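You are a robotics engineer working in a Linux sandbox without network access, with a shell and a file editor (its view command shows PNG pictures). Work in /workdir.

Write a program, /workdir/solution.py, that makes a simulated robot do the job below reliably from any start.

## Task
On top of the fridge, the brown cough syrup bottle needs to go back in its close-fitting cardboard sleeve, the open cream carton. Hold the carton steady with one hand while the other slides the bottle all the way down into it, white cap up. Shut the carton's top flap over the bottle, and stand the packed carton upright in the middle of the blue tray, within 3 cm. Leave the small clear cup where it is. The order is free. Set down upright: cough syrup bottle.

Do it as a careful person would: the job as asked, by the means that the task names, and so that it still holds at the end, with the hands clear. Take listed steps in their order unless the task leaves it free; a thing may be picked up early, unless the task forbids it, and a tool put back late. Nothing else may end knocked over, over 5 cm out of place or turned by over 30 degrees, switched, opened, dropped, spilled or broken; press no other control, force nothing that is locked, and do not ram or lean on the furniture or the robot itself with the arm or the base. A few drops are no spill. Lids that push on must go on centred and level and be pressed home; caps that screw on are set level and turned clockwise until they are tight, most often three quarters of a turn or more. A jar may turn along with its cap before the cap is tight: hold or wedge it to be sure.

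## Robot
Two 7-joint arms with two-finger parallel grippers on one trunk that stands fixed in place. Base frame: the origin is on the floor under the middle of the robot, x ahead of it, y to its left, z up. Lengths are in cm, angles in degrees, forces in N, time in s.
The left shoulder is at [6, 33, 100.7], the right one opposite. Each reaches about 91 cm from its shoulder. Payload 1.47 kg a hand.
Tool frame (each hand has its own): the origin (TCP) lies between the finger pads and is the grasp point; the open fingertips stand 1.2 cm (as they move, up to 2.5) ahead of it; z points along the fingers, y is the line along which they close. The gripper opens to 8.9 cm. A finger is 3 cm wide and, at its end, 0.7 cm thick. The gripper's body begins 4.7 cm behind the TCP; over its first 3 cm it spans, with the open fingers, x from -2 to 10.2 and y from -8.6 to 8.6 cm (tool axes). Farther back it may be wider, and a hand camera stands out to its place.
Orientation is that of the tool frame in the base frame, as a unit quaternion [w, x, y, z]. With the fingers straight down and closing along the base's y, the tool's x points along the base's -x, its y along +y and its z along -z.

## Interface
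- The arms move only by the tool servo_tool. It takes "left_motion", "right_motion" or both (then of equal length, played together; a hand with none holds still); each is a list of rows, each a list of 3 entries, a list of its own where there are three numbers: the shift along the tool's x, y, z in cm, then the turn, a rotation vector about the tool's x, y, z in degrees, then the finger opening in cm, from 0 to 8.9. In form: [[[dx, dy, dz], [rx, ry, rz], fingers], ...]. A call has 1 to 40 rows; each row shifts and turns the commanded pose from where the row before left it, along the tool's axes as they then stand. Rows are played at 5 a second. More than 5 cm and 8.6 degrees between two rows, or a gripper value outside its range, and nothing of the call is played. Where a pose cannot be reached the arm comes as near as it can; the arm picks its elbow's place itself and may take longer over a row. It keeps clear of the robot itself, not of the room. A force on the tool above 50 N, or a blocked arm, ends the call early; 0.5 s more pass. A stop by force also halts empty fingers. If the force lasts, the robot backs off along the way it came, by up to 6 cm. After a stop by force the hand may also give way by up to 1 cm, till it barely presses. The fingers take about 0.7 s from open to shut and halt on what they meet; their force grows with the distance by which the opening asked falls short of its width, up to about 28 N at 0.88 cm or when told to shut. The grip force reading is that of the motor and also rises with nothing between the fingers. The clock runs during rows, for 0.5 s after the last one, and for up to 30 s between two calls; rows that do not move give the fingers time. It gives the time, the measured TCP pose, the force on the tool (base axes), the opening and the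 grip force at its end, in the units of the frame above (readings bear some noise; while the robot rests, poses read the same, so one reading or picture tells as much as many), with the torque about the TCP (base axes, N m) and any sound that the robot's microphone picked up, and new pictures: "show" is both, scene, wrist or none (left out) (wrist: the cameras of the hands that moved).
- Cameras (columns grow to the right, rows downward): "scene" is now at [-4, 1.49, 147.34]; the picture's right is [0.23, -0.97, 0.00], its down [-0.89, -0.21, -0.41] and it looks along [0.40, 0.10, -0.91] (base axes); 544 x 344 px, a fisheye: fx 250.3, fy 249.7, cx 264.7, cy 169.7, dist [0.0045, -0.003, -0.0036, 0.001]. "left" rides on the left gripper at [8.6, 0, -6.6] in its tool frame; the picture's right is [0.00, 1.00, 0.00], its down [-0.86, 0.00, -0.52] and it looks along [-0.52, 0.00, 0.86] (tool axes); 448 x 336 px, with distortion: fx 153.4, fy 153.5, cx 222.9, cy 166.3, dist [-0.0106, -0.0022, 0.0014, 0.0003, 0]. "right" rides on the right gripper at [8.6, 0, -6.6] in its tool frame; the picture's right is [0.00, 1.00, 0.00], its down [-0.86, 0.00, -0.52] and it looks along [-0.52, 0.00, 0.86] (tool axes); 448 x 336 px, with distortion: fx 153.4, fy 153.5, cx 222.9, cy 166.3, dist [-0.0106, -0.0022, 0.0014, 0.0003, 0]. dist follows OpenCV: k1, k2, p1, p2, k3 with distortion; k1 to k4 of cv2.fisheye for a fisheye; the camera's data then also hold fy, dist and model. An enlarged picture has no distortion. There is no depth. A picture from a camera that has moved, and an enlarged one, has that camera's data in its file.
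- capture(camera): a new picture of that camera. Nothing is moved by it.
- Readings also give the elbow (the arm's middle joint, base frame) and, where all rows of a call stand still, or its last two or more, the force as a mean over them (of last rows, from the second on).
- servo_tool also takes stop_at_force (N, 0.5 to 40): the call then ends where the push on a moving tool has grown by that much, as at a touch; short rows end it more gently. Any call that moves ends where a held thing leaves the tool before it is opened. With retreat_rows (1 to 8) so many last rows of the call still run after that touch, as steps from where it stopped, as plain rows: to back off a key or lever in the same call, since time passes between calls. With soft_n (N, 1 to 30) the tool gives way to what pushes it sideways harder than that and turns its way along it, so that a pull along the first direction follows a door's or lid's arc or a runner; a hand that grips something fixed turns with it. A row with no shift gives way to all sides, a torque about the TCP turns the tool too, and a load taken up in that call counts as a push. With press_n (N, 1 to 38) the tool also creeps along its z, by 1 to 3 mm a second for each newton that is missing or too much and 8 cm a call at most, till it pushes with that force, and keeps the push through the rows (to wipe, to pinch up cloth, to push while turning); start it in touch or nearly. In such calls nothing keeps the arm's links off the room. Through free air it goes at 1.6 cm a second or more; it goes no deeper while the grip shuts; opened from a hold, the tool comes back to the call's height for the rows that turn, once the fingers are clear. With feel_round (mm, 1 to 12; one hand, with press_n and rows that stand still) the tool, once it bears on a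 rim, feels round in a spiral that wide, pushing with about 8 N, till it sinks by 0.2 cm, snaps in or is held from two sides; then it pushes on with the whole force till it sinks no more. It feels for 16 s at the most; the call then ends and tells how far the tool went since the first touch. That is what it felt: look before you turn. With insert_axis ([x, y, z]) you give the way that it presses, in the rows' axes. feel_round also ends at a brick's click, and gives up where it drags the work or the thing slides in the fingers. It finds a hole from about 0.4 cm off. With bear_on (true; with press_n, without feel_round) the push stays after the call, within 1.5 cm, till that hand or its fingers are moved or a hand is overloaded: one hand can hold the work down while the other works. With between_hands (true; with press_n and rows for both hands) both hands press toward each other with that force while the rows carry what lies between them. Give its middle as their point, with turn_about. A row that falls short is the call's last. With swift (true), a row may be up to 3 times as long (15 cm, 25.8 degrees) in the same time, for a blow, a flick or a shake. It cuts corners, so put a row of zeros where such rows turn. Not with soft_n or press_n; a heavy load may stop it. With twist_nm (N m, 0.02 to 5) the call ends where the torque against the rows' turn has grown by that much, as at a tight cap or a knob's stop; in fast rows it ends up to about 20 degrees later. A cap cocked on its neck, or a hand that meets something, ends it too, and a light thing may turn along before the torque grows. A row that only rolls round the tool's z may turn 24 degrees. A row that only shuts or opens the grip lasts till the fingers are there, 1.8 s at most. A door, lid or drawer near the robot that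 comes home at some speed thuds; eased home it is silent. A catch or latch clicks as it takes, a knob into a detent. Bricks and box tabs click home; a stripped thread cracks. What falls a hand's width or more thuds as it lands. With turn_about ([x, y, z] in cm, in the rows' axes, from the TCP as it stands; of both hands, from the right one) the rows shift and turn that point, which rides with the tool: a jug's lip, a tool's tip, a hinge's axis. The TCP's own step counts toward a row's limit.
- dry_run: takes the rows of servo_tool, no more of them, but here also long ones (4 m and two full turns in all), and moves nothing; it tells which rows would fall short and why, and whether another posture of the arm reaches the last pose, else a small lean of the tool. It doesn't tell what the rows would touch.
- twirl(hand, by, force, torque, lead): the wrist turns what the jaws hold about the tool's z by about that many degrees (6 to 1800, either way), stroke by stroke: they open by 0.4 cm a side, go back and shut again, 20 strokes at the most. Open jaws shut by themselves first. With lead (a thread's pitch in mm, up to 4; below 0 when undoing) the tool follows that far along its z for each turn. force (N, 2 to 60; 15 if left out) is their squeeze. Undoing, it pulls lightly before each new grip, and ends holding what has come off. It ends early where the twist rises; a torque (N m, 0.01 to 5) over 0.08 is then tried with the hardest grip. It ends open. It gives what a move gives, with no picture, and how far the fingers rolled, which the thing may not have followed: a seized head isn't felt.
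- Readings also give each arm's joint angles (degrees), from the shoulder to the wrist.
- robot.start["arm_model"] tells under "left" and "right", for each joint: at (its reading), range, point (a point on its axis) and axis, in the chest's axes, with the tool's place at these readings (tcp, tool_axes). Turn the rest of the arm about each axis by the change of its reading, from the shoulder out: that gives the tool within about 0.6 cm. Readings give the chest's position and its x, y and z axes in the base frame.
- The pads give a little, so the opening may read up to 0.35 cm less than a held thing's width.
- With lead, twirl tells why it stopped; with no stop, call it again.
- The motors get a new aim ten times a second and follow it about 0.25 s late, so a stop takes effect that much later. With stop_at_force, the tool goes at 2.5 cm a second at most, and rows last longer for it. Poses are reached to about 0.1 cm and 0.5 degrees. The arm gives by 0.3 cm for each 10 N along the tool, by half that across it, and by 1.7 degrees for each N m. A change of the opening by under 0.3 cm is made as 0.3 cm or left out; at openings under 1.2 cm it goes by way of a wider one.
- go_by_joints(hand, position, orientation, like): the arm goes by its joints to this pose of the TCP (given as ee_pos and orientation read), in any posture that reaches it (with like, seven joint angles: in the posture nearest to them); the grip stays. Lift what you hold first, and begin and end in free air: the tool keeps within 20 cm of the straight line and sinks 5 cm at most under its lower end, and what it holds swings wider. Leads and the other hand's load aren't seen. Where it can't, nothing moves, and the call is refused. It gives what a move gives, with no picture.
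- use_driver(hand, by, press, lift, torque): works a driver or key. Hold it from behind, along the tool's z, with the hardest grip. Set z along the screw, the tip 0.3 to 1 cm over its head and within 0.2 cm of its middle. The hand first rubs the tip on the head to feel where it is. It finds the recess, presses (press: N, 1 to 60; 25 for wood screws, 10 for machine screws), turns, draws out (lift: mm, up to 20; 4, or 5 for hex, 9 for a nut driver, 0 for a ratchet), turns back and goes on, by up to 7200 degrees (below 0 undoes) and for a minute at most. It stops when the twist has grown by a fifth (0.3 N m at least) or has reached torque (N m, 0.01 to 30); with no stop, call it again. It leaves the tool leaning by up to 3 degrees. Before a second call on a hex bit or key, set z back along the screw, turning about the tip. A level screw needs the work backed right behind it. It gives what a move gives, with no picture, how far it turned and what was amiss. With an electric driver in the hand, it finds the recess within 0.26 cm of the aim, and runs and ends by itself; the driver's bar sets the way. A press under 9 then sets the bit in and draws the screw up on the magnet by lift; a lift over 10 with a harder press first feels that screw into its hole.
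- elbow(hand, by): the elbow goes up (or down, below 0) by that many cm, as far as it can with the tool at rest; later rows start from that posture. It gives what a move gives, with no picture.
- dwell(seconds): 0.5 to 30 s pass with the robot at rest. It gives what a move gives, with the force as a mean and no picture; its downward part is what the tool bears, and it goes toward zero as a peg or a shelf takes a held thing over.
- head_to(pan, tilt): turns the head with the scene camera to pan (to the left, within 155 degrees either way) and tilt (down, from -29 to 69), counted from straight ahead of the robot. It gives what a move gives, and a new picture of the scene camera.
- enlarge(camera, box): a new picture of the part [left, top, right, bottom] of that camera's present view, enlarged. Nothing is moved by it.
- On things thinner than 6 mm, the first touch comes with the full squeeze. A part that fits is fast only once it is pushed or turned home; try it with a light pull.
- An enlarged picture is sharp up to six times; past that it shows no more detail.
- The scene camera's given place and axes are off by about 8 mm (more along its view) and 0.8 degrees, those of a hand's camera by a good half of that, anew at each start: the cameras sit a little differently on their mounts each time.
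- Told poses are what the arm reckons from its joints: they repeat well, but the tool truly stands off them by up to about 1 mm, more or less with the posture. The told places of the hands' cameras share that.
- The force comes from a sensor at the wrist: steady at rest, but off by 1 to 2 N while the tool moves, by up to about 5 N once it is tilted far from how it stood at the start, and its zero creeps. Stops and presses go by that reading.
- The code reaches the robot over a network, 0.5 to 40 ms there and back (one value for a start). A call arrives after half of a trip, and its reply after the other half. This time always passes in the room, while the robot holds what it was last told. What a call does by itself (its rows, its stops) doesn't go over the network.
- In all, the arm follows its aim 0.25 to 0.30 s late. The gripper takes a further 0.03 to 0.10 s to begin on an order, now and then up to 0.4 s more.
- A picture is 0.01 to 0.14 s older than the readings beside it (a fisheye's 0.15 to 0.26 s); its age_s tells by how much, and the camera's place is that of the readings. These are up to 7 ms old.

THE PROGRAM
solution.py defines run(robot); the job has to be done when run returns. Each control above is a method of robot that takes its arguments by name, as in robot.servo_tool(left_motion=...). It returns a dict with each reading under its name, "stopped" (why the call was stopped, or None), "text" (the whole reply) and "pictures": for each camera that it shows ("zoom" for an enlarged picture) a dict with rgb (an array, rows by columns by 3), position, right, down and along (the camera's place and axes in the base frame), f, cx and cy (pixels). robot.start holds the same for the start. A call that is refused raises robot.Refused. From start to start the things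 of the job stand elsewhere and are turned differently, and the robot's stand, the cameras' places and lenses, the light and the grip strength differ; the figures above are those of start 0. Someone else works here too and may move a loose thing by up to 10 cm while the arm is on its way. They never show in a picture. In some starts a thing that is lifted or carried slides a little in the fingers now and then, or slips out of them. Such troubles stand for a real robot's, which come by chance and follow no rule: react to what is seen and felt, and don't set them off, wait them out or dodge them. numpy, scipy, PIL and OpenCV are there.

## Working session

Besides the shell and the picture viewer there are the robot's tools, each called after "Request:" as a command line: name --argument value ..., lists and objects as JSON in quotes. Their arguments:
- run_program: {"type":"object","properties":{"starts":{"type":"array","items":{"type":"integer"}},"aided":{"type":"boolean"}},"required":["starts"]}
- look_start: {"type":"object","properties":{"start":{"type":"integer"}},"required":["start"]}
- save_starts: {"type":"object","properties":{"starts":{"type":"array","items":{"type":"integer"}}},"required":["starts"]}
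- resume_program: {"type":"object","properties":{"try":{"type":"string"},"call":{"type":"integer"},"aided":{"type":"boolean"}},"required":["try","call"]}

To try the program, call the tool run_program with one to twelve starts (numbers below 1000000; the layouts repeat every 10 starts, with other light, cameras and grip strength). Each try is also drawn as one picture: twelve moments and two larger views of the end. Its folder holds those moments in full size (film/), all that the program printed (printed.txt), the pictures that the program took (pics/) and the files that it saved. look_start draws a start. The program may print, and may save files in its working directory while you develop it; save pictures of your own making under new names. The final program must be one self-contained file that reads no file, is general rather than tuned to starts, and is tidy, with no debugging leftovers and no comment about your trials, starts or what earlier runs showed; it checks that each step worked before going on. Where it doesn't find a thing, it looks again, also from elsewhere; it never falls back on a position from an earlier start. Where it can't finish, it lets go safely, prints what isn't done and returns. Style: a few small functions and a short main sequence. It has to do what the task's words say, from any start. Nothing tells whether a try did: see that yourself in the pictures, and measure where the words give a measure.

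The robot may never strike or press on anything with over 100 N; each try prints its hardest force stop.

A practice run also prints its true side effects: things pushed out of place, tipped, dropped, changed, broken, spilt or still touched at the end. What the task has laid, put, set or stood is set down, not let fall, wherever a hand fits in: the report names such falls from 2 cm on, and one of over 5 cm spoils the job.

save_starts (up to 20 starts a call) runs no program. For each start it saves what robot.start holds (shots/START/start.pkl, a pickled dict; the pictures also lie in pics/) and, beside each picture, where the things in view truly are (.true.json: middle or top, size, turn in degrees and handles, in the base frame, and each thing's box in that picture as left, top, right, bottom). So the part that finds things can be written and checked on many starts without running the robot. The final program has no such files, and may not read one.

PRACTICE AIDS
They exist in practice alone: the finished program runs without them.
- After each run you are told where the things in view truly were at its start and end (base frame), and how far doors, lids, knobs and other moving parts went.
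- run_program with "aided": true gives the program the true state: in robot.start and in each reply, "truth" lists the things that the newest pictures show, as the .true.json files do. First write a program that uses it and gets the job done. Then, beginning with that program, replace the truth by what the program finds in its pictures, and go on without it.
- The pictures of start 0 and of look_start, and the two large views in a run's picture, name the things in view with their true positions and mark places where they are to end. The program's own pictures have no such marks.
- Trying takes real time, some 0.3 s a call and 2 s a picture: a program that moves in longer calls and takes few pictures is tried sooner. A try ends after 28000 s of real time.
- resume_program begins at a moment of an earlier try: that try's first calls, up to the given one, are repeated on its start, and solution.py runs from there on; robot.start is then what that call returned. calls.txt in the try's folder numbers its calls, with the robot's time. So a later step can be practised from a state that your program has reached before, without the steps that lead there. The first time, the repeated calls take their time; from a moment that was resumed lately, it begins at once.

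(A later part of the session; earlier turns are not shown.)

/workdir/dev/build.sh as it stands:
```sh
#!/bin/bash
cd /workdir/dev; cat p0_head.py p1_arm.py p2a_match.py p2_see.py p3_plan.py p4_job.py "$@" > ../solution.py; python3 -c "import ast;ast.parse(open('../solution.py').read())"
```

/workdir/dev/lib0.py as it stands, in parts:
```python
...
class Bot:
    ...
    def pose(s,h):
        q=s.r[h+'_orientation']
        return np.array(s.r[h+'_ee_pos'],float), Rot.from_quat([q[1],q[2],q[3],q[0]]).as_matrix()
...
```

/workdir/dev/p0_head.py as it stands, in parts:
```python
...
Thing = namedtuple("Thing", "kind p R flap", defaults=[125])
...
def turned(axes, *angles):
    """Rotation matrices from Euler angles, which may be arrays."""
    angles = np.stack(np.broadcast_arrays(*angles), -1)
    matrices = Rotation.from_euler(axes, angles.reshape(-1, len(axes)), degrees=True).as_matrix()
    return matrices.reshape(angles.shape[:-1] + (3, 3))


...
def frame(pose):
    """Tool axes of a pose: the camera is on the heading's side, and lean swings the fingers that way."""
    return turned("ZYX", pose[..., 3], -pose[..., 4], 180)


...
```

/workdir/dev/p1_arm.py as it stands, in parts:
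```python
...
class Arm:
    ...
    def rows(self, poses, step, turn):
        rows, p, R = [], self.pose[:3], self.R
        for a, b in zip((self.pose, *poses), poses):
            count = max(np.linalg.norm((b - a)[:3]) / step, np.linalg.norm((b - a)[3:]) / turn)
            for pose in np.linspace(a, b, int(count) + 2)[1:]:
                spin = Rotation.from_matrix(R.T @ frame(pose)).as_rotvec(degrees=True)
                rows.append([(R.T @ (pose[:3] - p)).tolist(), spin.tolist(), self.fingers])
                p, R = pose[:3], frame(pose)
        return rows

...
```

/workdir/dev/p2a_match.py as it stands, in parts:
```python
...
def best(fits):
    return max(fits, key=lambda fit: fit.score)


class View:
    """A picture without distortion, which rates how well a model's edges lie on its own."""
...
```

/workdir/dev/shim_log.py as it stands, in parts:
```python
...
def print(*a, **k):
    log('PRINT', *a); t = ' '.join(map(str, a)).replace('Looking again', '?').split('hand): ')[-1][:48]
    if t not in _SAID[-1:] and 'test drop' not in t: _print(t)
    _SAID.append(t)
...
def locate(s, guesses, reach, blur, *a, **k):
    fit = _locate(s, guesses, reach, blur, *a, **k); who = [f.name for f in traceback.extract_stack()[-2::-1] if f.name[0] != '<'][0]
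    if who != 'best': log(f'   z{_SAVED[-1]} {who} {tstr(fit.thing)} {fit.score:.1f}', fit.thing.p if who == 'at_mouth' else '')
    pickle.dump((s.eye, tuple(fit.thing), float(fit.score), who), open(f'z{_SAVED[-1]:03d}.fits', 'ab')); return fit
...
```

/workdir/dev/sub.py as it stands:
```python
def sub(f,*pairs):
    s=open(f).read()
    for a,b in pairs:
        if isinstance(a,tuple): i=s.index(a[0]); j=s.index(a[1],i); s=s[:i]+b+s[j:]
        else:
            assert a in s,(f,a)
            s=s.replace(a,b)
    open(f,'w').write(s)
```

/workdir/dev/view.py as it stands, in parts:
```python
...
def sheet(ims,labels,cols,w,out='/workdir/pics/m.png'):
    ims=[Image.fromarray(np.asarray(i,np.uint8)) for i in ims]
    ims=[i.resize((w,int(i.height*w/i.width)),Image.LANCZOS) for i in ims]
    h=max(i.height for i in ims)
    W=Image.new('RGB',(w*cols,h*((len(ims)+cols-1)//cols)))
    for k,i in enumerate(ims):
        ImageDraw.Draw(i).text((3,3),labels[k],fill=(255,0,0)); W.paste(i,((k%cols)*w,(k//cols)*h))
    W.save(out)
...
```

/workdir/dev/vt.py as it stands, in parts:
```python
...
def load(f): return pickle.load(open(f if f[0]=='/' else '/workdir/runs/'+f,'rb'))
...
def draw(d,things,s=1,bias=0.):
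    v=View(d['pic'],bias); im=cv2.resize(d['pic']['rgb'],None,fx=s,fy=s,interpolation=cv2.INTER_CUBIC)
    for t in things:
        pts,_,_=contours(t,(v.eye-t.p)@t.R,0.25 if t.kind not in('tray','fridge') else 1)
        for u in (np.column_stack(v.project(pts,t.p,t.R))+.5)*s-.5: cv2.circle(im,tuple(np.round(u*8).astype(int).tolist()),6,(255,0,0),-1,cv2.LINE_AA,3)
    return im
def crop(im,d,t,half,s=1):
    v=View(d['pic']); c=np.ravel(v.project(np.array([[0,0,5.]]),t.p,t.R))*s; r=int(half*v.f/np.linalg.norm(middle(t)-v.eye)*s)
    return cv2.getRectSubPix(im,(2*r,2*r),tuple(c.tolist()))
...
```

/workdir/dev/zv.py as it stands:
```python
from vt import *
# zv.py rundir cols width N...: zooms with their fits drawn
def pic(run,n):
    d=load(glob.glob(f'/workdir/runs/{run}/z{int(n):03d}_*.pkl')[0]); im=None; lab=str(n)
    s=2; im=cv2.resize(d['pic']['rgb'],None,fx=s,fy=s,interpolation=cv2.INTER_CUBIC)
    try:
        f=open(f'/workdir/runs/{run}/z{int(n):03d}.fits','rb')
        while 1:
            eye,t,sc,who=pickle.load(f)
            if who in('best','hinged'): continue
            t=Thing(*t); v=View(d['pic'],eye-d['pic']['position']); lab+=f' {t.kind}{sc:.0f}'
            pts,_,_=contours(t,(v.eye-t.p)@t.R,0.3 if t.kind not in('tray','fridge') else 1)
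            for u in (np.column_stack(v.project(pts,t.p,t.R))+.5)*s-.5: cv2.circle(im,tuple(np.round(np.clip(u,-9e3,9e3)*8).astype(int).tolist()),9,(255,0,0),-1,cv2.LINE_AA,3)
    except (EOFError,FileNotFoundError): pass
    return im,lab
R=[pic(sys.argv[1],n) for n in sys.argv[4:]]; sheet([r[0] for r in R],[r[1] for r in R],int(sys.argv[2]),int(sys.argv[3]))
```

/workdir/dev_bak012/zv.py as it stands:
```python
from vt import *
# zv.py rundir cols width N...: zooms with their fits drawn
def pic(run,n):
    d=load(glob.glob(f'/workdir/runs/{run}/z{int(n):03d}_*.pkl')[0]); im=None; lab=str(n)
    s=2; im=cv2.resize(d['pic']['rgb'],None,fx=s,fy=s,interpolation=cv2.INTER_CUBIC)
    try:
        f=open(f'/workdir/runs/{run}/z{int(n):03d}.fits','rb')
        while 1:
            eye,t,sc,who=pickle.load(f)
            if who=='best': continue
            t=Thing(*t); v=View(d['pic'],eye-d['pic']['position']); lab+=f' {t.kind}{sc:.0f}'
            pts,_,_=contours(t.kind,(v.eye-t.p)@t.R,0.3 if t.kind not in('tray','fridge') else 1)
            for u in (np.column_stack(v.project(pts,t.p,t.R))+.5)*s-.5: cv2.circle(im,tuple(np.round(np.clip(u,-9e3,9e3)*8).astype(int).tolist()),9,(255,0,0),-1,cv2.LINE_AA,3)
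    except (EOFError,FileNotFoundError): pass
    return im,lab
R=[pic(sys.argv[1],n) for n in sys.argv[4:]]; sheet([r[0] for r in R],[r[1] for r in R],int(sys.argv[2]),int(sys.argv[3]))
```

Request:
run_program --starts '[0,2,3,4,5,7,8,9]' --aided true

```text
start 0: the program ran to its end; ended at 282 s after 155 calls; force stops 0; side effects: none; picture: runs/016_start0/film.png
truly, at the start (base frame, cm): cough syrup bottle middle [47.6, 24.0, 89.8], turned 179.0 degrees; opened cough syrup carton middle [64.6, -22.9, 90.3], turned 29.0 degrees; opened cough syrup carton top [64.6, -22.9, 85.3], turned 29.0 degrees; cough syrup carton flap middle [62.8, -19.6, 97.6], turned to 125.0 degrees (shut 0.0, open 170.0); blue stock tray top [63.4, 0.6, 85.3], turned -33.0 degrees; lid middle [47.6, 24.0, 94.2], turned 179.0 degrees; dosing cup middle [55.0, 26.8, 87.1], turned -180.0 degrees; blue stock tray middle [63.4, 0.6, 87.5], turned -33.0 degrees
truly, at the end (base frame, cm): opened cough syrup carton middle [63.9, 0.4, 90.7], turned 30.0 degrees; opened cough syrup carton top [63.9, 0.4, 85.7], turned 30.0 degrees; cough syrup carton flap middle [63.9, 0.4, 96.2], turned to -0.0 degrees (shut 0.0, open 170.0); blue stock tray top [63.8, 0.4, 85.3], turned -33.0 degrees; dosing cup middle [55.0, 26.8, 87.1], turned -180.0 degrees
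truly, parts that move: cough syrup carton flap turns from 0 (shut) to 170 (open) degrees: 125 at the start, -0 to 125.6 on the way, -0 at the end; top supply chest drawer slides from 0 (shut) to 445 (open) mm: 0 at the start, 0 to 0 on the way, 0 at the end; light switch rocker turns from -7 (shut) to 7 (open) degrees: 7 at the start, 7 to 7 on the way, 7 at the end
DROP shut [ 48.  10. 100. -58. -12.]
Done: the packed carton stands in the middle of

start 2: the program ran to its end; ended at 222 s after 142 calls; force stops 0; side effects: carton c was dropped, not set down; opened cough syrup carton was let fall 8 cm into its place; picture: runs/016_start2/film.png
truly, at the start (base frame, cm): cough syrup bottle middle [62.3, 7.9, 89.8], turned -168.0 degrees; opened cough syrup carton middle [40.6, -19.8, 90.3], turned -159.0 degrees; opened cough syrup carton top [40.6, -19.8, 85.3], turned -159.0 degrees; cough syrup carton flap middle [42.0, -23.3, 97.6], turned to 125.0 degrees (shut 0.0, open 170.0); blue stock tray top [74.4, -16.8, 85.3], turned -87.0 degrees; lid middle [62.3, 7.9, 94.2], turned -168.0 degrees; dosing cup middle [50.0, 7.4, 87.1], turned -180.0 degrees
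truly, at the end (base frame, cm): cough syrup bottle middle [46.8, -1.5, 90.2], turned -54.0 degrees; opened cough syrup carton middle [47.0, -1.7, 90.3], turned -3.0 degrees; opened cough syrup carton top [47.0, -1.7, 85.3], turned -3.0 degrees; cough syrup carton flap middle [47.0, -1.7, 95.8], turned to -0.0 degrees (shut 0.0, open 170.0); blue stock tray top [74.4, -16.8, 85.3], turned -87.0 degrees; lid middle [46.8, -1.5, 94.6], turned -54.0 degrees; dosing cup middle [50.0, 7.4, 87.1], turned -180.0 degrees; blue stock tray middle [74.4, -16.8, 87.5], turned -87.0 degrees
truly, parts that move: cough syrup carton flap turns from 0 (shut) to 170 (open) degrees: 125 at the start, -0 to 125.6 on the way, -0 at the end; light switch rocker turns from -7 (shut) to 7 (open) degrees: 7 at the start, 7 to 7 on the way, 7 at the end; door lever turns from 0 (shut) to 40 (open) degrees: -0 at the start, -0 to -0 on the way, -0 at the end
DROP shut [ 49.  -3. 100.  43.   9.]
?: row 1 steps farther than a row can; nothing m
Not done: the shut carton does not stand in the

start 3: the program ran to its end; ended at 178 s after 123 calls; force stops 0; side effects: carton c was dropped, not set down; opened cough syrup carton was let fall 7 cm into its place; picture: runs/016_start3/film.png
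truly, at the start (base frame, cm): cough syrup bottle middle [63.3, 26.4, 89.8], turned 177.0 degrees; opened cough syrup carton middle [57.4, -12.3, 90.3], turned -63.0 degrees; opened cough syrup carton top [57.4, -12.3, 85.3], turned -63.0 degrees; cough syrup carton flap middle [60.7, -10.5, 97.6], turned to 125.0 degrees (shut 0.0, open 170.0); blue stock tray top [75.4, 6.9, 85.3], turned 70.0 degrees
truly, at the end (base frame, cm): opened cough syrup carton middle [74.3, 10.6, 90.7], turned 0.0 degrees; cough syrup carton flap middle [74.3, 10.6, 96.2], turned to -0.0 degrees (shut 0.0, open 170.0); blue stock tray top [75.4, 6.9, 85.3], turned 70.0 degrees; blue stock tray middle [75.4, 6.9, 87.5], turned 70.0 degrees; light switch rocker middle [98.4, 22.0, 124.3], turned to 7.0 degrees (shut -7.0, open 7.0)
truly, parts that move: cough syrup carton flap turns from 0 (shut) to 170 (open) degrees: 125 at the start, -0 to 125.5 on the way, -0 at the end; light switch rocker turns from -7 (shut) to 7 (open) degrees: 7 at the start, 7 to 7 on the way, 7 at the end
DROP shut [ 75.   7. 100.  -1.  38.]
?: row 1 steps farther than a row can; nothing m
Not done: the shut carton does not stand in the

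start 4: the program ran to its end; ended at 83 s after 70 calls; force stops 0; side effects: opened cough syrup carton was let fall 3 cm into its place; picture: runs/016_start4/film.png
truly, at the start (base frame, cm): cough syrup bottle middle [50.5, -0.2, 89.8], turned -32.0 degrees; opened cough syrup carton middle [61.6, -22.0, 90.3], turned 92.0 degrees; opened cough syrup carton top [61.6, -22.0, 85.3], turned 92.0 degrees; cough syrup carton flap middle [57.9, -22.1, 97.6], turned to 125.0 degrees (shut 0.0, open 170.0); blue stock tray top [83.4, 9.2, 85.3], turned -166.0 degrees; lid middle [50.5, -0.2, 94.2], turned -32.0 degrees; dosing cup middle [62.9, 22.0, 87.1], turned -180.0 degrees
truly, at the end (base frame, cm): cough syrup bottle middle [53.4, 20.8, 89.8], turned -17.0 degrees; opened cough syrup carton middle [62.0, -18.0, 90.3], turned 97.0 degrees; opened cough syrup carton top [62.0, -18.0, 85.3], turned 97.0 degrees; cough syrup carton flap middle [58.3, -18.4, 97.6], turned to 125.2 degrees (shut 0.0, open 170.0); blue stock tray top [83.4, 9.2, 85.3], turned -166.0 degrees; lid middle [53.4, 20.8, 94.2], turned -17.0 degrees; blue stock tray middle [83.4, 9.2, 87.5], turned -166.0 degrees; top supply chest drawer middle [64.2, -60.0, 74.4], slid to 0.0 (shut 0.0, open 44.5)
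truly, parts that move: cough syrup carton flap turns from 0 (shut) to 170 (open) degrees: 125 at the start, 125 to 125.2 on the way, 125.2 at the end; top supply chest drawer slides from 0 (shut) to 445 (open) mm: 0 at the start, 0 to 0 on the way, 0 at the end
DROP open [ 62. -22.  98.   4.   5.]
?: row 1 steps farther than a row can; nothing m
Not done: the bottle is not in the carton.

start 5: the program ran to its end; ended at 186 s after 125 calls; force stops 0; side effects: carton c tipped; carton c was dropped, not set down; opened cough syrup carton was let fall 11 cm into its place; picture: runs/016_start5/film.png
truly, at the start (base frame, cm): cough syrup bottle middle [61.0, 20.9, 89.8], turned 6.0 degrees; opened cough syrup carton middle [42.2, -16.6, 90.3], turned 155.0 degrees; opened cough syrup carton top [42.2, -16.6, 85.3], turned 155.0 degrees; cough syrup carton flap middle [40.6, -20.0, 97.6], turned to 125.0 degrees (shut 0.0, open 170.0); blue stock tray top [61.9, -8.3, 85.3], turned -11.0 degrees; lid middle [61.0, 20.9, 94.2], turned 6.0 degrees; dosing cup middle [51.9, 22.0, 87.1], turned -180.0 degrees; blue stock tray middle [61.9, -8.3, 87.5], turned -11.0 degrees
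truly, at the end (base frame, cm): cough syrup bottle middle [58.9, 1.0, 87.6], turned -15.0 degrees; opened cough syrup carton middle [58.8, 0.9, 87.7], turned 67.0 degrees; opened cough syrup carton top [57.8, -4.0, 87.7], turned 67.0 degrees; cough syrup carton flap middle [59.9, 6.3, 87.7], turned to 0.1 degrees (shut 0.0, open 170.0); blue stock tray top [61.9, -8.3, 85.3], turned -11.0 degrees; blue stock tray middle [61.9, -8.3, 87.5], turned -11.0 degrees; lid middle [60.1, 5.3, 87.5], turned -15.0 degrees; dosing cup middle [51.9, 22.0, 87.1], turned -180.0 degrees; light switch rocker middle [83.4, 17.0, 124.3], turned to 7.0 degrees (shut -7.0, open 7.0)
truly, parts that move: cough syrup carton flap turns from 0 (shut) to 170 (open) degrees: 125 at the start, -0 to 125.6 on the way, 0.1 at the end; light switch rocker turns from -7 (shut) to 7 (open) degrees: 7 at the start, 7 to 7 on the way, 7 at the end; door lever turns from 0 (shut) to 40 (open) degrees: -0 at the start, -0 to -0 on the way, -0 at the end
DROP shut [ 58.  -5. 104.   7.  29.]
?: row 1 steps farther than a row can; nothing m
Not done: the shut carton does not stand in the

start 7: the program ran to its end; ended at 362 s after 166 calls; force stops 0; side effects: carton c tipped; carton c was dropped, not set down; opened cough syrup carton was let fall 14 cm into its place; picture: runs/016_start7/film.png
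truly, at the start (base frame, cm): cough syrup bottle middle [49.2, -2.7, 89.8], turned -83.0 degrees; opened cough syrup carton middle [70.7, -17.9, 90.3], turned 27.0 degrees; opened cough syrup carton top [70.7, -17.9, 85.3], turned 27.0 degrees; cough syrup carton flap middle [69.0, -14.5, 97.6], turned to 125.0 degrees (shut 0.0, open 170.0); blue stock tray top [80.4, 2.0, 85.3], turned -180.0 degrees; lid middle [49.2, -2.7, 94.2], turned -83.0 degrees; dosing cup middle [63.4, 22.0, 87.1], turned -180.0 degrees
truly, at the end (base frame, cm): opened cough syrup carton middle [84.1, 3.2, 87.7], turned 93.0 degrees; opened cough syrup carton top [79.1, 3.3, 87.7], turned 93.0 degrees; cough syrup carton flap middle [89.6, 3.0, 87.7], turned to 0.0 degrees (shut 0.0, open 170.0); blue stock tray top [80.5, 2.0, 85.3], turned 180.0 degrees
truly, parts that move: cough syrup carton flap turns from 0 (shut) to 170 (open) degrees: 125 at the start, -0 to 125.6 on the way, 0 at the end; top supply chest drawer slides from 0 (shut) to 445 (open) mm: 0 at the start, 0 to 0 on the way, 0 at the end; light switch rocker turns from -7 (shut) to 7 (open) degrees: 7 at the start, 7 to 7 on the way, 7 at the end
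DROP shut [ 74.   1. 104. -22.  18.]
?: no hand can take what has to be moved
Not done: the shut carton does not stand in the

start 8: the program ran to its end; ended at 179 s after 119 calls; force stops 0; side effects: carton c tipped; carton c was dropped, not set down; opened cough syrup carton was let fall 14 cm into its place; picture: runs/016_start8/film.png
truly, at the start (base frame, cm): cough syrup bottle middle [45.1, 13.5, 89.8], turned -114.0 degrees; opened cough syrup carton middle [49.6, -13.8, 90.3], turned 126.0 degrees; opened cough syrup carton top [49.6, -13.8, 85.3], turned 126.0 degrees; cough syrup carton flap middle [46.6, -16.0, 97.6], turned to 125.0 degrees (shut 0.0, open 170.0); blue stock tray top [76.4, 3.1, 85.3], turned 86.0 degrees; lid middle [45.1, 13.5, 94.2], turned -114.0 degrees; dosing cup middle [55.0, 7.8, 87.1], turned -180.0 degrees
truly, at the end (base frame, cm): opened cough syrup carton middle [66.8, 4.6, 87.7], turned 141.0 degrees; opened cough syrup carton top [66.8, -0.4, 87.7], turned 141.0 degrees; cough syrup carton flap middle [66.8, 10.1, 87.7], turned to 0.0 degrees (shut 0.0, open 170.0); blue stock tray top [76.1, 2.6, 85.3], turned 88.0 degrees; blue stock tray middle [76.1, 2.6, 87.5], turned 88.0 degrees; dosing cup middle [55.0, 7.8, 87.1], turned -180.0 degrees; light switch rocker middle [93.4, 12.0, 124.3], turned to 7.0 degrees (shut -7.0, open 7.0)
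truly, parts that move: cough syrup carton flap turns from 0 (shut) to 170 (open) degrees: 125 at the start, -0 to 125.5 on the way, 0 at the end; light switch rocker turns from -7 (shut) to 7 (open) degrees: 7 at the start, 7 to 7 on the way, 7 at the end
DROP shut [ 69.   0. 105. -56.  59.]
?: row 1 steps farther than a row can; nothing m
Not done: the shut carton does not stand in the

start 9: the program ran to its end; ended at 809 s after 373 calls; force stops 0; side effects: carton c tipped; carton c was dropped, not set down; opened cough syrup carton was let fall 10 cm into its place; picture: runs/016_start9/film.png
truly, at the start (base frame, cm): cough syrup bottle middle [83.7, 21.2, 89.8], turned -129.0 degrees; opened cough syrup carton middle [65.6, 10.9, 90.3], turned 54.0 degrees; opened cough syrup carton top [65.6, 10.9, 85.3], turned 54.0 degrees; cough syrup carton flap middle [62.6, 13.1, 97.6], turned to 125.0 degrees (shut 0.0, open 170.0); blue stock tray top [81.4, -2.9, 85.3], turned -176.0 degrees; blue stock tray middle [81.4, -2.9, 87.5], turned -176.0 degrees; dosing cup middle [66.2, 22.0, 87.1], turned -180.0 degrees
truly, at the end (base frame, cm): opened cough syrup carton middle [64.2, 10.0, 87.3], turned -83.0 degrees; opened cough syrup carton top [59.2, 9.4, 87.3], turned -83.0 degrees; blue stock tray top [81.4, -2.9, 85.3], turned -176.0 degrees
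truly, parts that move: cough syrup carton flap turns from 0 (shut) to 170 (open) degrees: 125 at the start, -0 to 125.8 on the way, -0 at the end; light switch rocker turns from -7 (shut) to 7 (open) degrees: 7 at the start, 7 to 7 on the way, 7 at the end; door lever turns from 0 (shut) to 40 (open) degrees: -0 at the start, -0 to -0 on the way, -0 at the end
the held thing left the tool; the commanded pose
DROP shut [57. 10. 99. 36. 18.]
?: no hand can take what has to be moved
?: the carton is not to be seen
?: no hand can take what has to be moved
Not done: the shut carton does not stand in the
```

```bash
cd /workdir/dev; python3 - <<'E'
from sub import sub
sub('p1_arm.py',('''        rows, p, R = [], self.pose[:3], self.R
''','''        skew = Rotation.from_matrix(self.R.T @ frame(self.pose)).as_rotvec(degrees=True)
        levelling = int(np.ceil((np.linalg.norm(skew) - 1) / turn))
        rows = [[[0, 0, 0], (skew / levelling).tolist(), self.fingers] for _ in range(levelling)]
        p, R = self.pose[:3], frame(self.pose) if levelling else self.R
'''))
E
for s in 0 7 9; do echo == $s; grep -A900 'DROP shut' ../runs/016_start$s/log.txt | grep -E 'SCENE|PLAN|PRINT|dry|find (open|shut)' | cut -c1-190 | sed 's/{.*//; s/array//g; s/fridge([^)]*)//' | head -22; done
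```

```text
== 0
PRINT DROP shut [ 48.  10. 100. -58. -12.]
PRINT Looking again: test drop
   z106 find open(44.6,-23.3,89) 3.4 
   z106 find shut(49.2,8.0,-61 LYING) 18.6 
SCENE  open(49.2,8.0,-61 LYING) tray(63.9,0.8,146) cup(55.2,27.8,-26) 
PLAN carton ('right', ([ 49.66,   7.13,  88.52, -61.07, -10.  ]), ([49.81, 18.01, 91.  , 49.34, 80.  ]), 'lift', 11.0, 'bend', 0) 6.1s
   z129 find shut(50.7,19.9,140) 15.5 
   z129 find shut(44.8,25.9,-1 LYING) 4.8 
SCENE  shut(50.6,19.9,140) tray(64.0,0.8,146) cup(55.2,27.8,-26) 
PLAN carton ('right', ([50.64, 19.87, 92.4 , 49.57, 20.  ]), ([64.04,  0.8 , 92.7 , 30.22, 20.  ]), 'lift', 11.0, 'bend', 0) 5.7s
   z155 find shut(64.4,0.7,120) 17.6 
SCENE  shut(64.4,0.7,120) tray(64.1,0.8,146) cup(55.2,27.8,-34) 
PRINT Done: the packed carton stands in the middle of the tray.
== 7
PRINT DROP shut [ 74.   1. 104. -22.  18.]
PRINT Looking again: test drop
   z136 find shut(79.4,2.4,-89) 7.8 
   z136 find shut(84.8,2.5,-1 LYING) 14.2 
SCENE  shut(84.8,2.5,-1 LYING) tray(81.5,1.3,179) cup(64.7,21.4,-3) 
PLAN carton None 0.0s
PLAN carton None 0.0s
PRINT Looking again: no hand can take what has to be moved
   z138 find shut(79.4,2.3,90) 7.9 
   z138 find shut(84.8,2.5,-1 LYING) 14.4 
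SCENE  shut(84.8,2.5,-1 LYING) tray(81.5,1.3,-0) cup(64.8,21.4,-2) 
PLAN carton None 0.0s
PLAN carton None 0.0s
PRINT Looking again: no hand can take what has to be moved
   z140 find shut(79.4,2.3,-90) 8.0 
   z140 find shut(84.8,2.5,-1 LYING) 14.1 
SCENE  shut(84.8,2.5,-1 LYING) tray(81.5,1.3,-1) cup(64.8,21.4,-2) 
PLAN carton None 0.0s
PLAN carton None 0.0s
PRINT Looking again: no hand can take what has to be moved
   z142 find shut(79.4,2.4,-89) 7.6 
   z142 find shut(84.8,2.5,-1 LYING) 14.2 
== 9
PRINT DROP shut [57. 10. 99. 36. 18.]
PRINT Looking again: test drop
   z165 find shut(65.6,10.6,9) 6.1 
   z165 find open(79.2,5.3,91 LYING) 9.5 
   z168 find open(50.8,27.2,-177) 2.2 
   z168 find shut(50.6,24.5,-90 LYING) 6.3 
   z174 find open(82.5,-23.1,-94) 3.6 
   z174 find open(84.4,-23.0,-3 LYING) 10.9 
SCENE  tray(81.8,-2.7,5) cup(66.2,21.8,-3) open(82.5,-23.0,-3 LYING) 
PLAN carton None 0.0s
PLAN carton None 0.0s
PRINT Looking again: no hand can take what has to be moved
   z179 find shut(65.5,10.3,10) 6.4 
   z179 find shut(79.1,5.4,-87 LYING) 8.5 
   z182 find open(50.6,-13.7,175) 1.9 
   z182 find open(52.4,27.1,-179 LYING) 6.7 
   z188 find open(76.9,-23.1,-91) 4.1 
   z188 find shut(81.4,-23.0,-1 LYING) 10.7 
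SCENE  tray(81.8,-2.6,5) cup(66.2,21.9,-3) open(81.3,-23.0,-1 LYING) 
PLAN carton None 0.0s
PLAN carton None 0.0s
PRINT Looking again: no hand can take what has to be moved
```

```bash
cd /workdir/dev; python3 zv.py 016_start9 3 430 165 168 174; cp ../pics/m.png ../pics/m1.png; python3 - <<'E'
from vt import *
d=load(glob.glob('/workdir/runs/016_start9/z165_*.pkl')[0]); print([ (t['name'],t.get('centre'),t.get('tilt'),t.get('yaw')) for t in d['truth']])
import cv2; cv2.imwrite('/workdir/pics/m2.png',cv2.resize(d['pic']['rgb'][...,::-1],None,fx=1.5,fy=1.5)); print(d['pic']['rgb'].shape)
E
```

```text
[('cough syrup bottle', [64.4, 9.9, 87.2], 90, -83.0), ('opened cough syrup carton', [64.2, 10.0, 87.3], 90, -83.0), ('opened cough syrup carton', None, None, -83.0), ('cough syrup carton flap', [69.6, 10.7, 87.3], None, None), ('blue stock tray', None, None, -176.0)]
(544, 544, 3)
```

View /workdir/pics/m1.png

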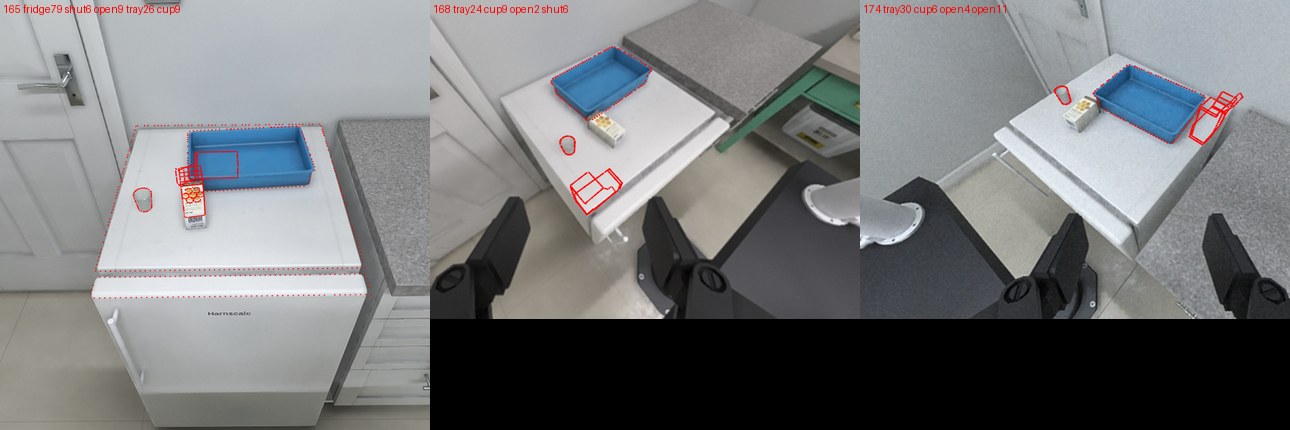

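```bash
cd /workdir/dev; cat > t19.py <<'E'
from vt import *
def fits(run,n):
    out=[]; f=open(f'/workdir/runs/{run}/z{n:03d}.fits','rb')
    try:
        while 1: out.append(pickle.load(f))
    except EOFError: return out
ims=[]
for n in (165,168,174):
    d=load(glob.glob(f'/workdir/runs/016_start9/z{n:03d}_*.pkl')[0]); eye=fits('016_start9',n)[0][0]
    v=View(d['pic'],eye-d['pic']['position'])
    F=[v.locate([Thing('shut',np.array([64.2,10,87.35])-5.35*R[:,2],R)],2.5,.4) for R in turned('ZYZ',7,90,np.arange(0,360,90))]
    print(n,[(round(float(f.score),1),round(f.length)) for f in F]); t=best(F).thing
    im=draw(d,[t],5,eye-d['pic']['position']); ims+=[crop(cv2.resize(d['pic']['rgb'],None,fx=5,fy=5),d,t,9,5) if n==165 else None,crop(im,d,t,9,5)]
ims=[i for i in ims if i is not None]; sheet(ims,['']*4,4,320)
E
python3 t19.py
```

```text
165 [(16.8, 68), (11.0, 42), (10.8, 44), (10.6, 42)]
168 [(7.7, 70), (4.7, 50), (4.5, 48), (1.9, 68)]
174 [(9.3, 70), (0.9, 68), (4.7, 51), (5.0, 51)]
```

View /workdir/pics/m.png

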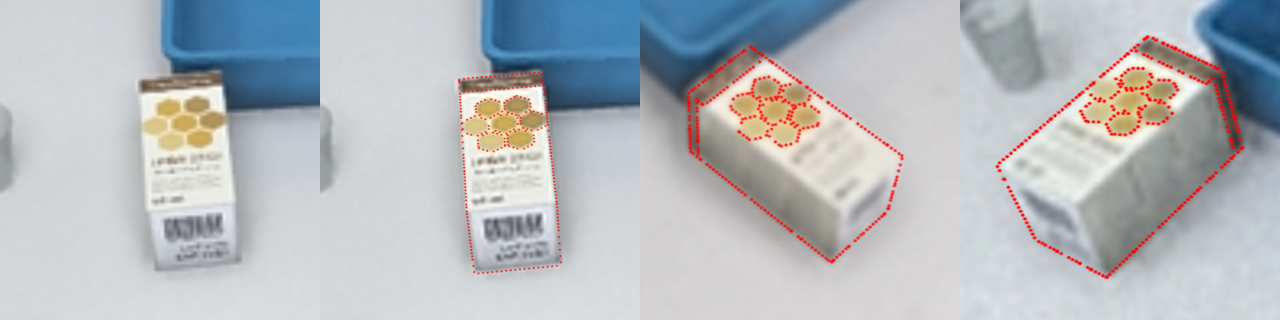

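```bash
cd /workdir/dev && ls -la && wc -l p*.py && cat build.sh && cat p0_head.py p1_arm.py
```

```text
total 240
drwxr-xr-x 2 agent agent  4096 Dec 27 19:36 .
drwxr-xr-x 9 agent agent  4096 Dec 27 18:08 ..
-rwxr-xr-x 1 agent agent   186 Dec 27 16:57 build.sh
-rw-r--r-- 1 agent agent  1419 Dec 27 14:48 e1.py
-rw-r--r-- 1 agent agent  1902 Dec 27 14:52 e2.py
-rw-r--r-- 1 agent agent  1860 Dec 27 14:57 e3.py
-rw-r--r-- 1 agent agent  1191 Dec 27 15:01 e4.py
-rw-r--r-- 1 agent agent   862 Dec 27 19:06 e5.py
-rw-r--r-- 1 agent agent  1787 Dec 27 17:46 fuzz.py
-rw-r--r-- 1 agent agent   595 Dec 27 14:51 k1.py
-rw-r--r-- 1 agent agent   413 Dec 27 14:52 k2.py
-rw-r--r-- 1 agent agent  1266 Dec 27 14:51 kin.py
-rwxr-xr-x 1 agent agent   236 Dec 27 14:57 lg.sh
-rw-r--r-- 1 agent agent  3814 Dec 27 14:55 lib0.py
-rw-r--r-- 1 agent agent   608 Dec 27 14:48 mont.py
-rw-r--r-- 1 agent agent  2265 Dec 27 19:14 offline.py
-rw-r--r-- 1 agent agent  3467 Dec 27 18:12 p0_head.py
-rw-r--r-- 1 agent agent  5029 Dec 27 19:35 p1_arm.py
-rw-r--r-- 1 agent agent  6812 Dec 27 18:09 p2_see.py
-rw-r--r-- 1 agent agent 10056 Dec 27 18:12 p2a_match.py
-rw-r--r-- 1 agent agent 14985 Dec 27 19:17 p3_plan.py
-rw-r--r-- 1 agent agent  6470 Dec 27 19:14 p4_job.py
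-rw-r--r-- 1 agent agent   838 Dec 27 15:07 rect.py
-rw-r--r-- 1 agent agent  1238 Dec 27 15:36 rect2.py
-rw-r--r-- 1 agent agent  1341 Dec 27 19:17 shim_drop.py
-rw-r--r-- 1 agent agent  3262 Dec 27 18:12 shim_log.py
-rw-r--r-- 1 agent agent  3564 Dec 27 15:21 shim_truth.py
-rw-r--r-- 1 agent agent   246 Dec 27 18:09 sub.py
-rw-r--r-- 1 agent agent   301 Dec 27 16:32 t1.py
-rw-r--r-- 1 agent agent   329 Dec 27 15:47 t10.py
-rw-r--r-- 1 agent agent  1536 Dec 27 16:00 t11.py
-rw-r--r-- 1 agent agent   873 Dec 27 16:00 t12.py
-rw-r--r-- 1 agent agent  1161 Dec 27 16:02 t13.py
-rw-r--r-- 1 agent agent  1292 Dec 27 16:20 t14.py
-rw-r--r-- 1 agent agent   750 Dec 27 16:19 t15.py
-rw-r--r-- 1 agent agent   713 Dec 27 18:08 t16.py
-rw-r--r-- 1 agent agent  1430 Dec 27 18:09 t17.py
-rw-r--r-- 1 agent agent   966 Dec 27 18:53 t18.py
-rw-r--r-- 1 agent agent   784 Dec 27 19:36 t19.py
-rw-r--r-- 1 agent agent  1052 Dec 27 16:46 t2.py
-rw-r--r-- 1 agent agent  2540 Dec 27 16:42 t3.py
-rw-r--r-- 1 agent agent   766 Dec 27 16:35 t4.py
-rw-r--r-- 1 agent agent  1040 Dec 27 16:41 t5.py
-rw-r--r-- 1 agent agent  3163 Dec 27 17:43 t6.py
-rw-r--r-- 1 agent agent   976 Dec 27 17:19 t7.py
-rw-r--r-- 1 agent agent  1209 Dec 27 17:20 t8.py
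-rw-r--r-- 1 agent agent  1498 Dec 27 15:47 t9.py
-rw-r--r-- 1 agent agent   670 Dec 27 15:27 view.py
-rw-r--r-- 1 agent agent  1613 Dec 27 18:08 vt.py
-rw-r--r-- 1 agent agent   996 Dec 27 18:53 zv.py
  101 p0_head.py
  104 p1_arm.py
  122 p2_see.py
  170 p2a_match.py
  290 p3_plan.py
  149 p4_job.py
  936 total
#!/bin/bash
cd /workdir/dev; cat p0_head.py p1_arm.py p2a_match.py p2_see.py p3_plan.py p4_job.py "$@" > ../solution.py; python3 -c "import ast;ast.parse(open('../solution.py').read())"
"""Pack the cough syrup bottle into its carton, shut the flap and stand the carton in the tray.

Each round looks at the fridge top and does the one step that is due, so a thing that has been
moved or has slipped is simply dealt with in the next round.
A hand's pose is [x, y, z, heading, lean]; its jaws always close along a level line.
"""
from collections import namedtuple
from contextlib import suppress
from itertools import product

import cv2
import numpy as np
from scipy.spatial.transform import Rotation

TOP = 85.0                  # height of the fridge top
FRIDGE = (26.5, 27.4)       # half its depth and width
TRAY = (9.8, 15.3)          # half the tray's width and length
HALF, RIM = 2.35, 10.7      # carton: half its width, its height
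RADIUS, TALL = 1.9, 9.9     # bottle: radius, height with the cap
CAP = 1.44                  # radius of the cap
PINCH = 1.1                 # how far down the cap the fingertips reach
TIP = 2.45                  # nearly shut fingertips stand this far ahead of the TCP
SAFE = TOP + 22             # empty hands travel at this height
WIDE = 7.6                  # finger opening on the way to a thing
UP = np.array([0., 0., 1.])

# kind is "bottle", "open" or "shut" (the carton), "tray", "cup" or "fridge". p is the middle of
# its foot, R its axes: z to its top, x to the carton's hinge. flap is the open flap's angle.
Thing = namedtuple("Thing", "kind p R flap", defaults=[125])
Fit = namedtuple("Fit", "thing score length")
Plan = namedtuple("Plan", "name arm grip way end")    # a move: the poses at which it grips, passes and ends


class Trouble(Exception):
    """A step did not work, so the hands let go and the robot looks again."""


def unit(heading):
    a = np.radians(heading)
    return np.stack([np.cos(a), np.sin(a), 0 * a], -1)


def bearing(v):
    return np.degrees(np.arctan2(v[..., 1], v[..., 0]))


def wrap(angle, middle=0.):
    return middle + (angle - middle + 180) % 360 - 180


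def turned(axes, *angles):
    """Rotation matrices from Euler angles, which may be arrays."""
    angles = np.stack(np.broadcast_arrays(*angles), -1)
    matrices = Rotation.from_euler(axes, angles.reshape(-1, len(axes)), degrees=True).as_matrix()
    return matrices.reshape(angles.shape[:-1] + (3, 3))


def lattice(*ranges, step=2.):
    ticks = [np.linspace(a, b, int(np.ceil((b - a) / step)) + 1) for a, b in ranges]
    return np.array(list(product(*ticks)))


def placed(points, p, R):
    return p[..., None, :] + points @ np.swapaxes(R, -1, -2)


def frame(pose):
    """Tool axes of a pose: the camera is on the heading's side, and lean swings the fingers that way."""
    return turned("ZYX", pose[..., 3], -pose[..., 4], 180)


def shifted(pose, by):
    return np.concatenate([pose[..., :3] + by, pose[..., 3:]], -1)


def backed(pose, distance):
    return shifted(pose, -distance * frame(pose)[..., 2])


def raised(pose, height=SAFE):
    return shifted(pose, max(0., height - pose[2]) * UP)


def facing(arm, poses):
    """The poses with their headings counted within the range of the arm's last joint."""
    poses = np.array(poses, float)
    poses[..., 3] = wrap(poses[..., 3], bearing(poses[..., :3] - arm.shoulder))
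    return poses


def standing(thing):
    return thing.R[2, 2] > 0.7


def pointing(thing):
    """The level axis that tells how a thing is turned."""
    return thing.R[:, 0 if standing(thing) else 2]


def middle(thing):
    return thing.p + 5 * thing.R[:, 2]


# ---------------------------------------------------------------- arms

class Arm:
    """One arm. Each move is reckoned from the measured pose, so that errors do not add up."""

    def __init__(self, robot, side):
        self.robot, self.side, self.sign = robot, side, 1 if side == "left" else -1
        self.shoulder = np.add(robot.start["chest position"], [6, 33 * self.sign, 0])
        self.rest = np.array([35, 42 * self.sign, TOP + 32, 0, 0])
        self.lookout = np.array([42, 33 * self.sign, TOP + 32, -38 * self.sign, 58])
        self.fingers = WIDE
        self.trail = []     # the poses passed since the fingers closed on a load
        self.tried = []     # the grips it has gone for
        self.note(robot.start)

    def note(self, reply):
        self.R = Rotation.from_quat(np.roll(reply[f"{self.side}_orientation"], -1)).as_matrix()
        lean = np.degrees(np.arctan2(self.R[2, 0], -self.R[2, 2]))
        self.pose = facing(self, np.r_[reply[f"{self.side}_ee_pos"], bearing(self.R[:, 1]) + 90, lean])
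        self.held = reply[f"{self.side}_grip_width"] * (reply[f"{self.side}_grip_force"] > 3)
        return reply["stopped"] if "stopped" in reply else None

    def rows(self, poses, step, turn):
        skew = Rotation.from_matrix(self.R.T @ frame(self.pose)).as_rotvec(degrees=True)
        levelling = int(np.ceil((np.linalg.norm(skew) - 1) / turn))
        rows = [[[0, 0, 0], (skew / levelling).tolist(), self.fingers] for _ in range(levelling)]
        p, R = self.pose[:3], frame(self.pose) if levelling else self.R
        for a, b in zip((self.pose, *poses), poses):
            count = max(np.linalg.norm((b - a)[:3]) / step, np.linalg.norm((b - a)[3:]) / turn)
            for pose in np.linspace(a, b, int(count) + 2)[1:]:
                spin = Rotation.from_matrix(R.T @ frame(pose)).as_rotvec(degrees=True)
                rows.append([(R.T @ (pose[:3] - p)).tolist(), spin.tolist(), self.fingers])
                p, R = pose[:3], frame(pose)
        return rows

    def can(self, *poses):
        reply = self.robot.dry_run(**{f"{self.side}_motion": self.rows(poses, 25, 60)})
        return f"{self.side} hand would fall short" not in reply

    def play(self, rows, pause, **options):
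        """Play the rows and then that many still ones. Returns why they were stopped, if they were."""
        rows = rows + pause * [[[0, 0, 0], [0, 0, 0], self.fingers]]
        for i in range(0, len(rows), 40):
            stopped = self.note(self.robot.servo_tool(**{f"{self.side}_motion": rows[i:i + 40]}, **options))
            if stopped:
                return stopped
        return None

    def go(self, *poses, step=4.):
        stopped = self.play(self.rows(poses, step, 7.5), 1)
        if stopped or np.linalg.norm((self.pose - poses[-1]) / [1, 1, 1, 4, 4]) > 1:
            raise Trouble(stopped or f"the {self.side} hand fell short")
        self.trail += poses

    def feel(self, *poses, step=0.3, force=4):
        """Move gently through the poses, and tell whether a touch ended the move."""
        stopped = self.play(self.rows(poses, step, 7.5), 1, stop_at_force=force)
        if stopped and "as much as was asked" not in stopped:
            raise Trouble(stopped)
        return bool(stopped)

    def grip(self, opening):
        self.fingers = opening
        self.play([], 3)

    def close_on(self, width, opening):
        self.grip(opening)
        self.trail = [self.pose]
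        if abs(self.held - width) > 0.4:
            raise Trouble("the fingers closed on nothing of the right width")

    def set_down(self, height):
        """Lower the load till it stands: with the hand at that height, or higher if the load has slid."""
        goal = shifted(self.pose, (height - 1.5 - self.pose[2]) * UP)
        if self.feel(goal, step=0.4) and self.pose[2] > height + 0.6:
            self.feel(goal, step=0.4, force=6)
        self.trail = []

    def let_go(self):
        """Open the hand and draw it back. A load in the air is first put back where it was taken."""
        with suppress(Trouble):
            if self.held > 1 and self.trail[1:]:
                self.go(*self.trail[:0:-1], step=2)
        with suppress(Trouble):
            if self.held > 1 and self.trail[1:]:
                self.set_down(self.trail[0][2])
        if self.held > 1:
            self.grip(WIDE)
        with suppress(Trouble):
            self.go(backed(self.pose, 7), step=2)

    def park(self):
        """Go beside the fridge, out of the head camera's view, with the elbow up."""
        if np.linalg.norm(self.pose - self.rest) < 2:
            return
        if self.pose[2] < SAFE or self.held > 1:
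            self.let_go()
        with suppress(Trouble):
            self.go(raised(self.pose), np.r_[self.rest[:3], self.pose[3], 0])
        self.grip(WIDE)
        self.note(self.robot.go_by_joints(hand=self.side, position=self.rest[:3].tolist(),
                                          orientation=[0, 1, 0, 0], like=[-17, -35, 0, 107, 0, 108, -17]))
```

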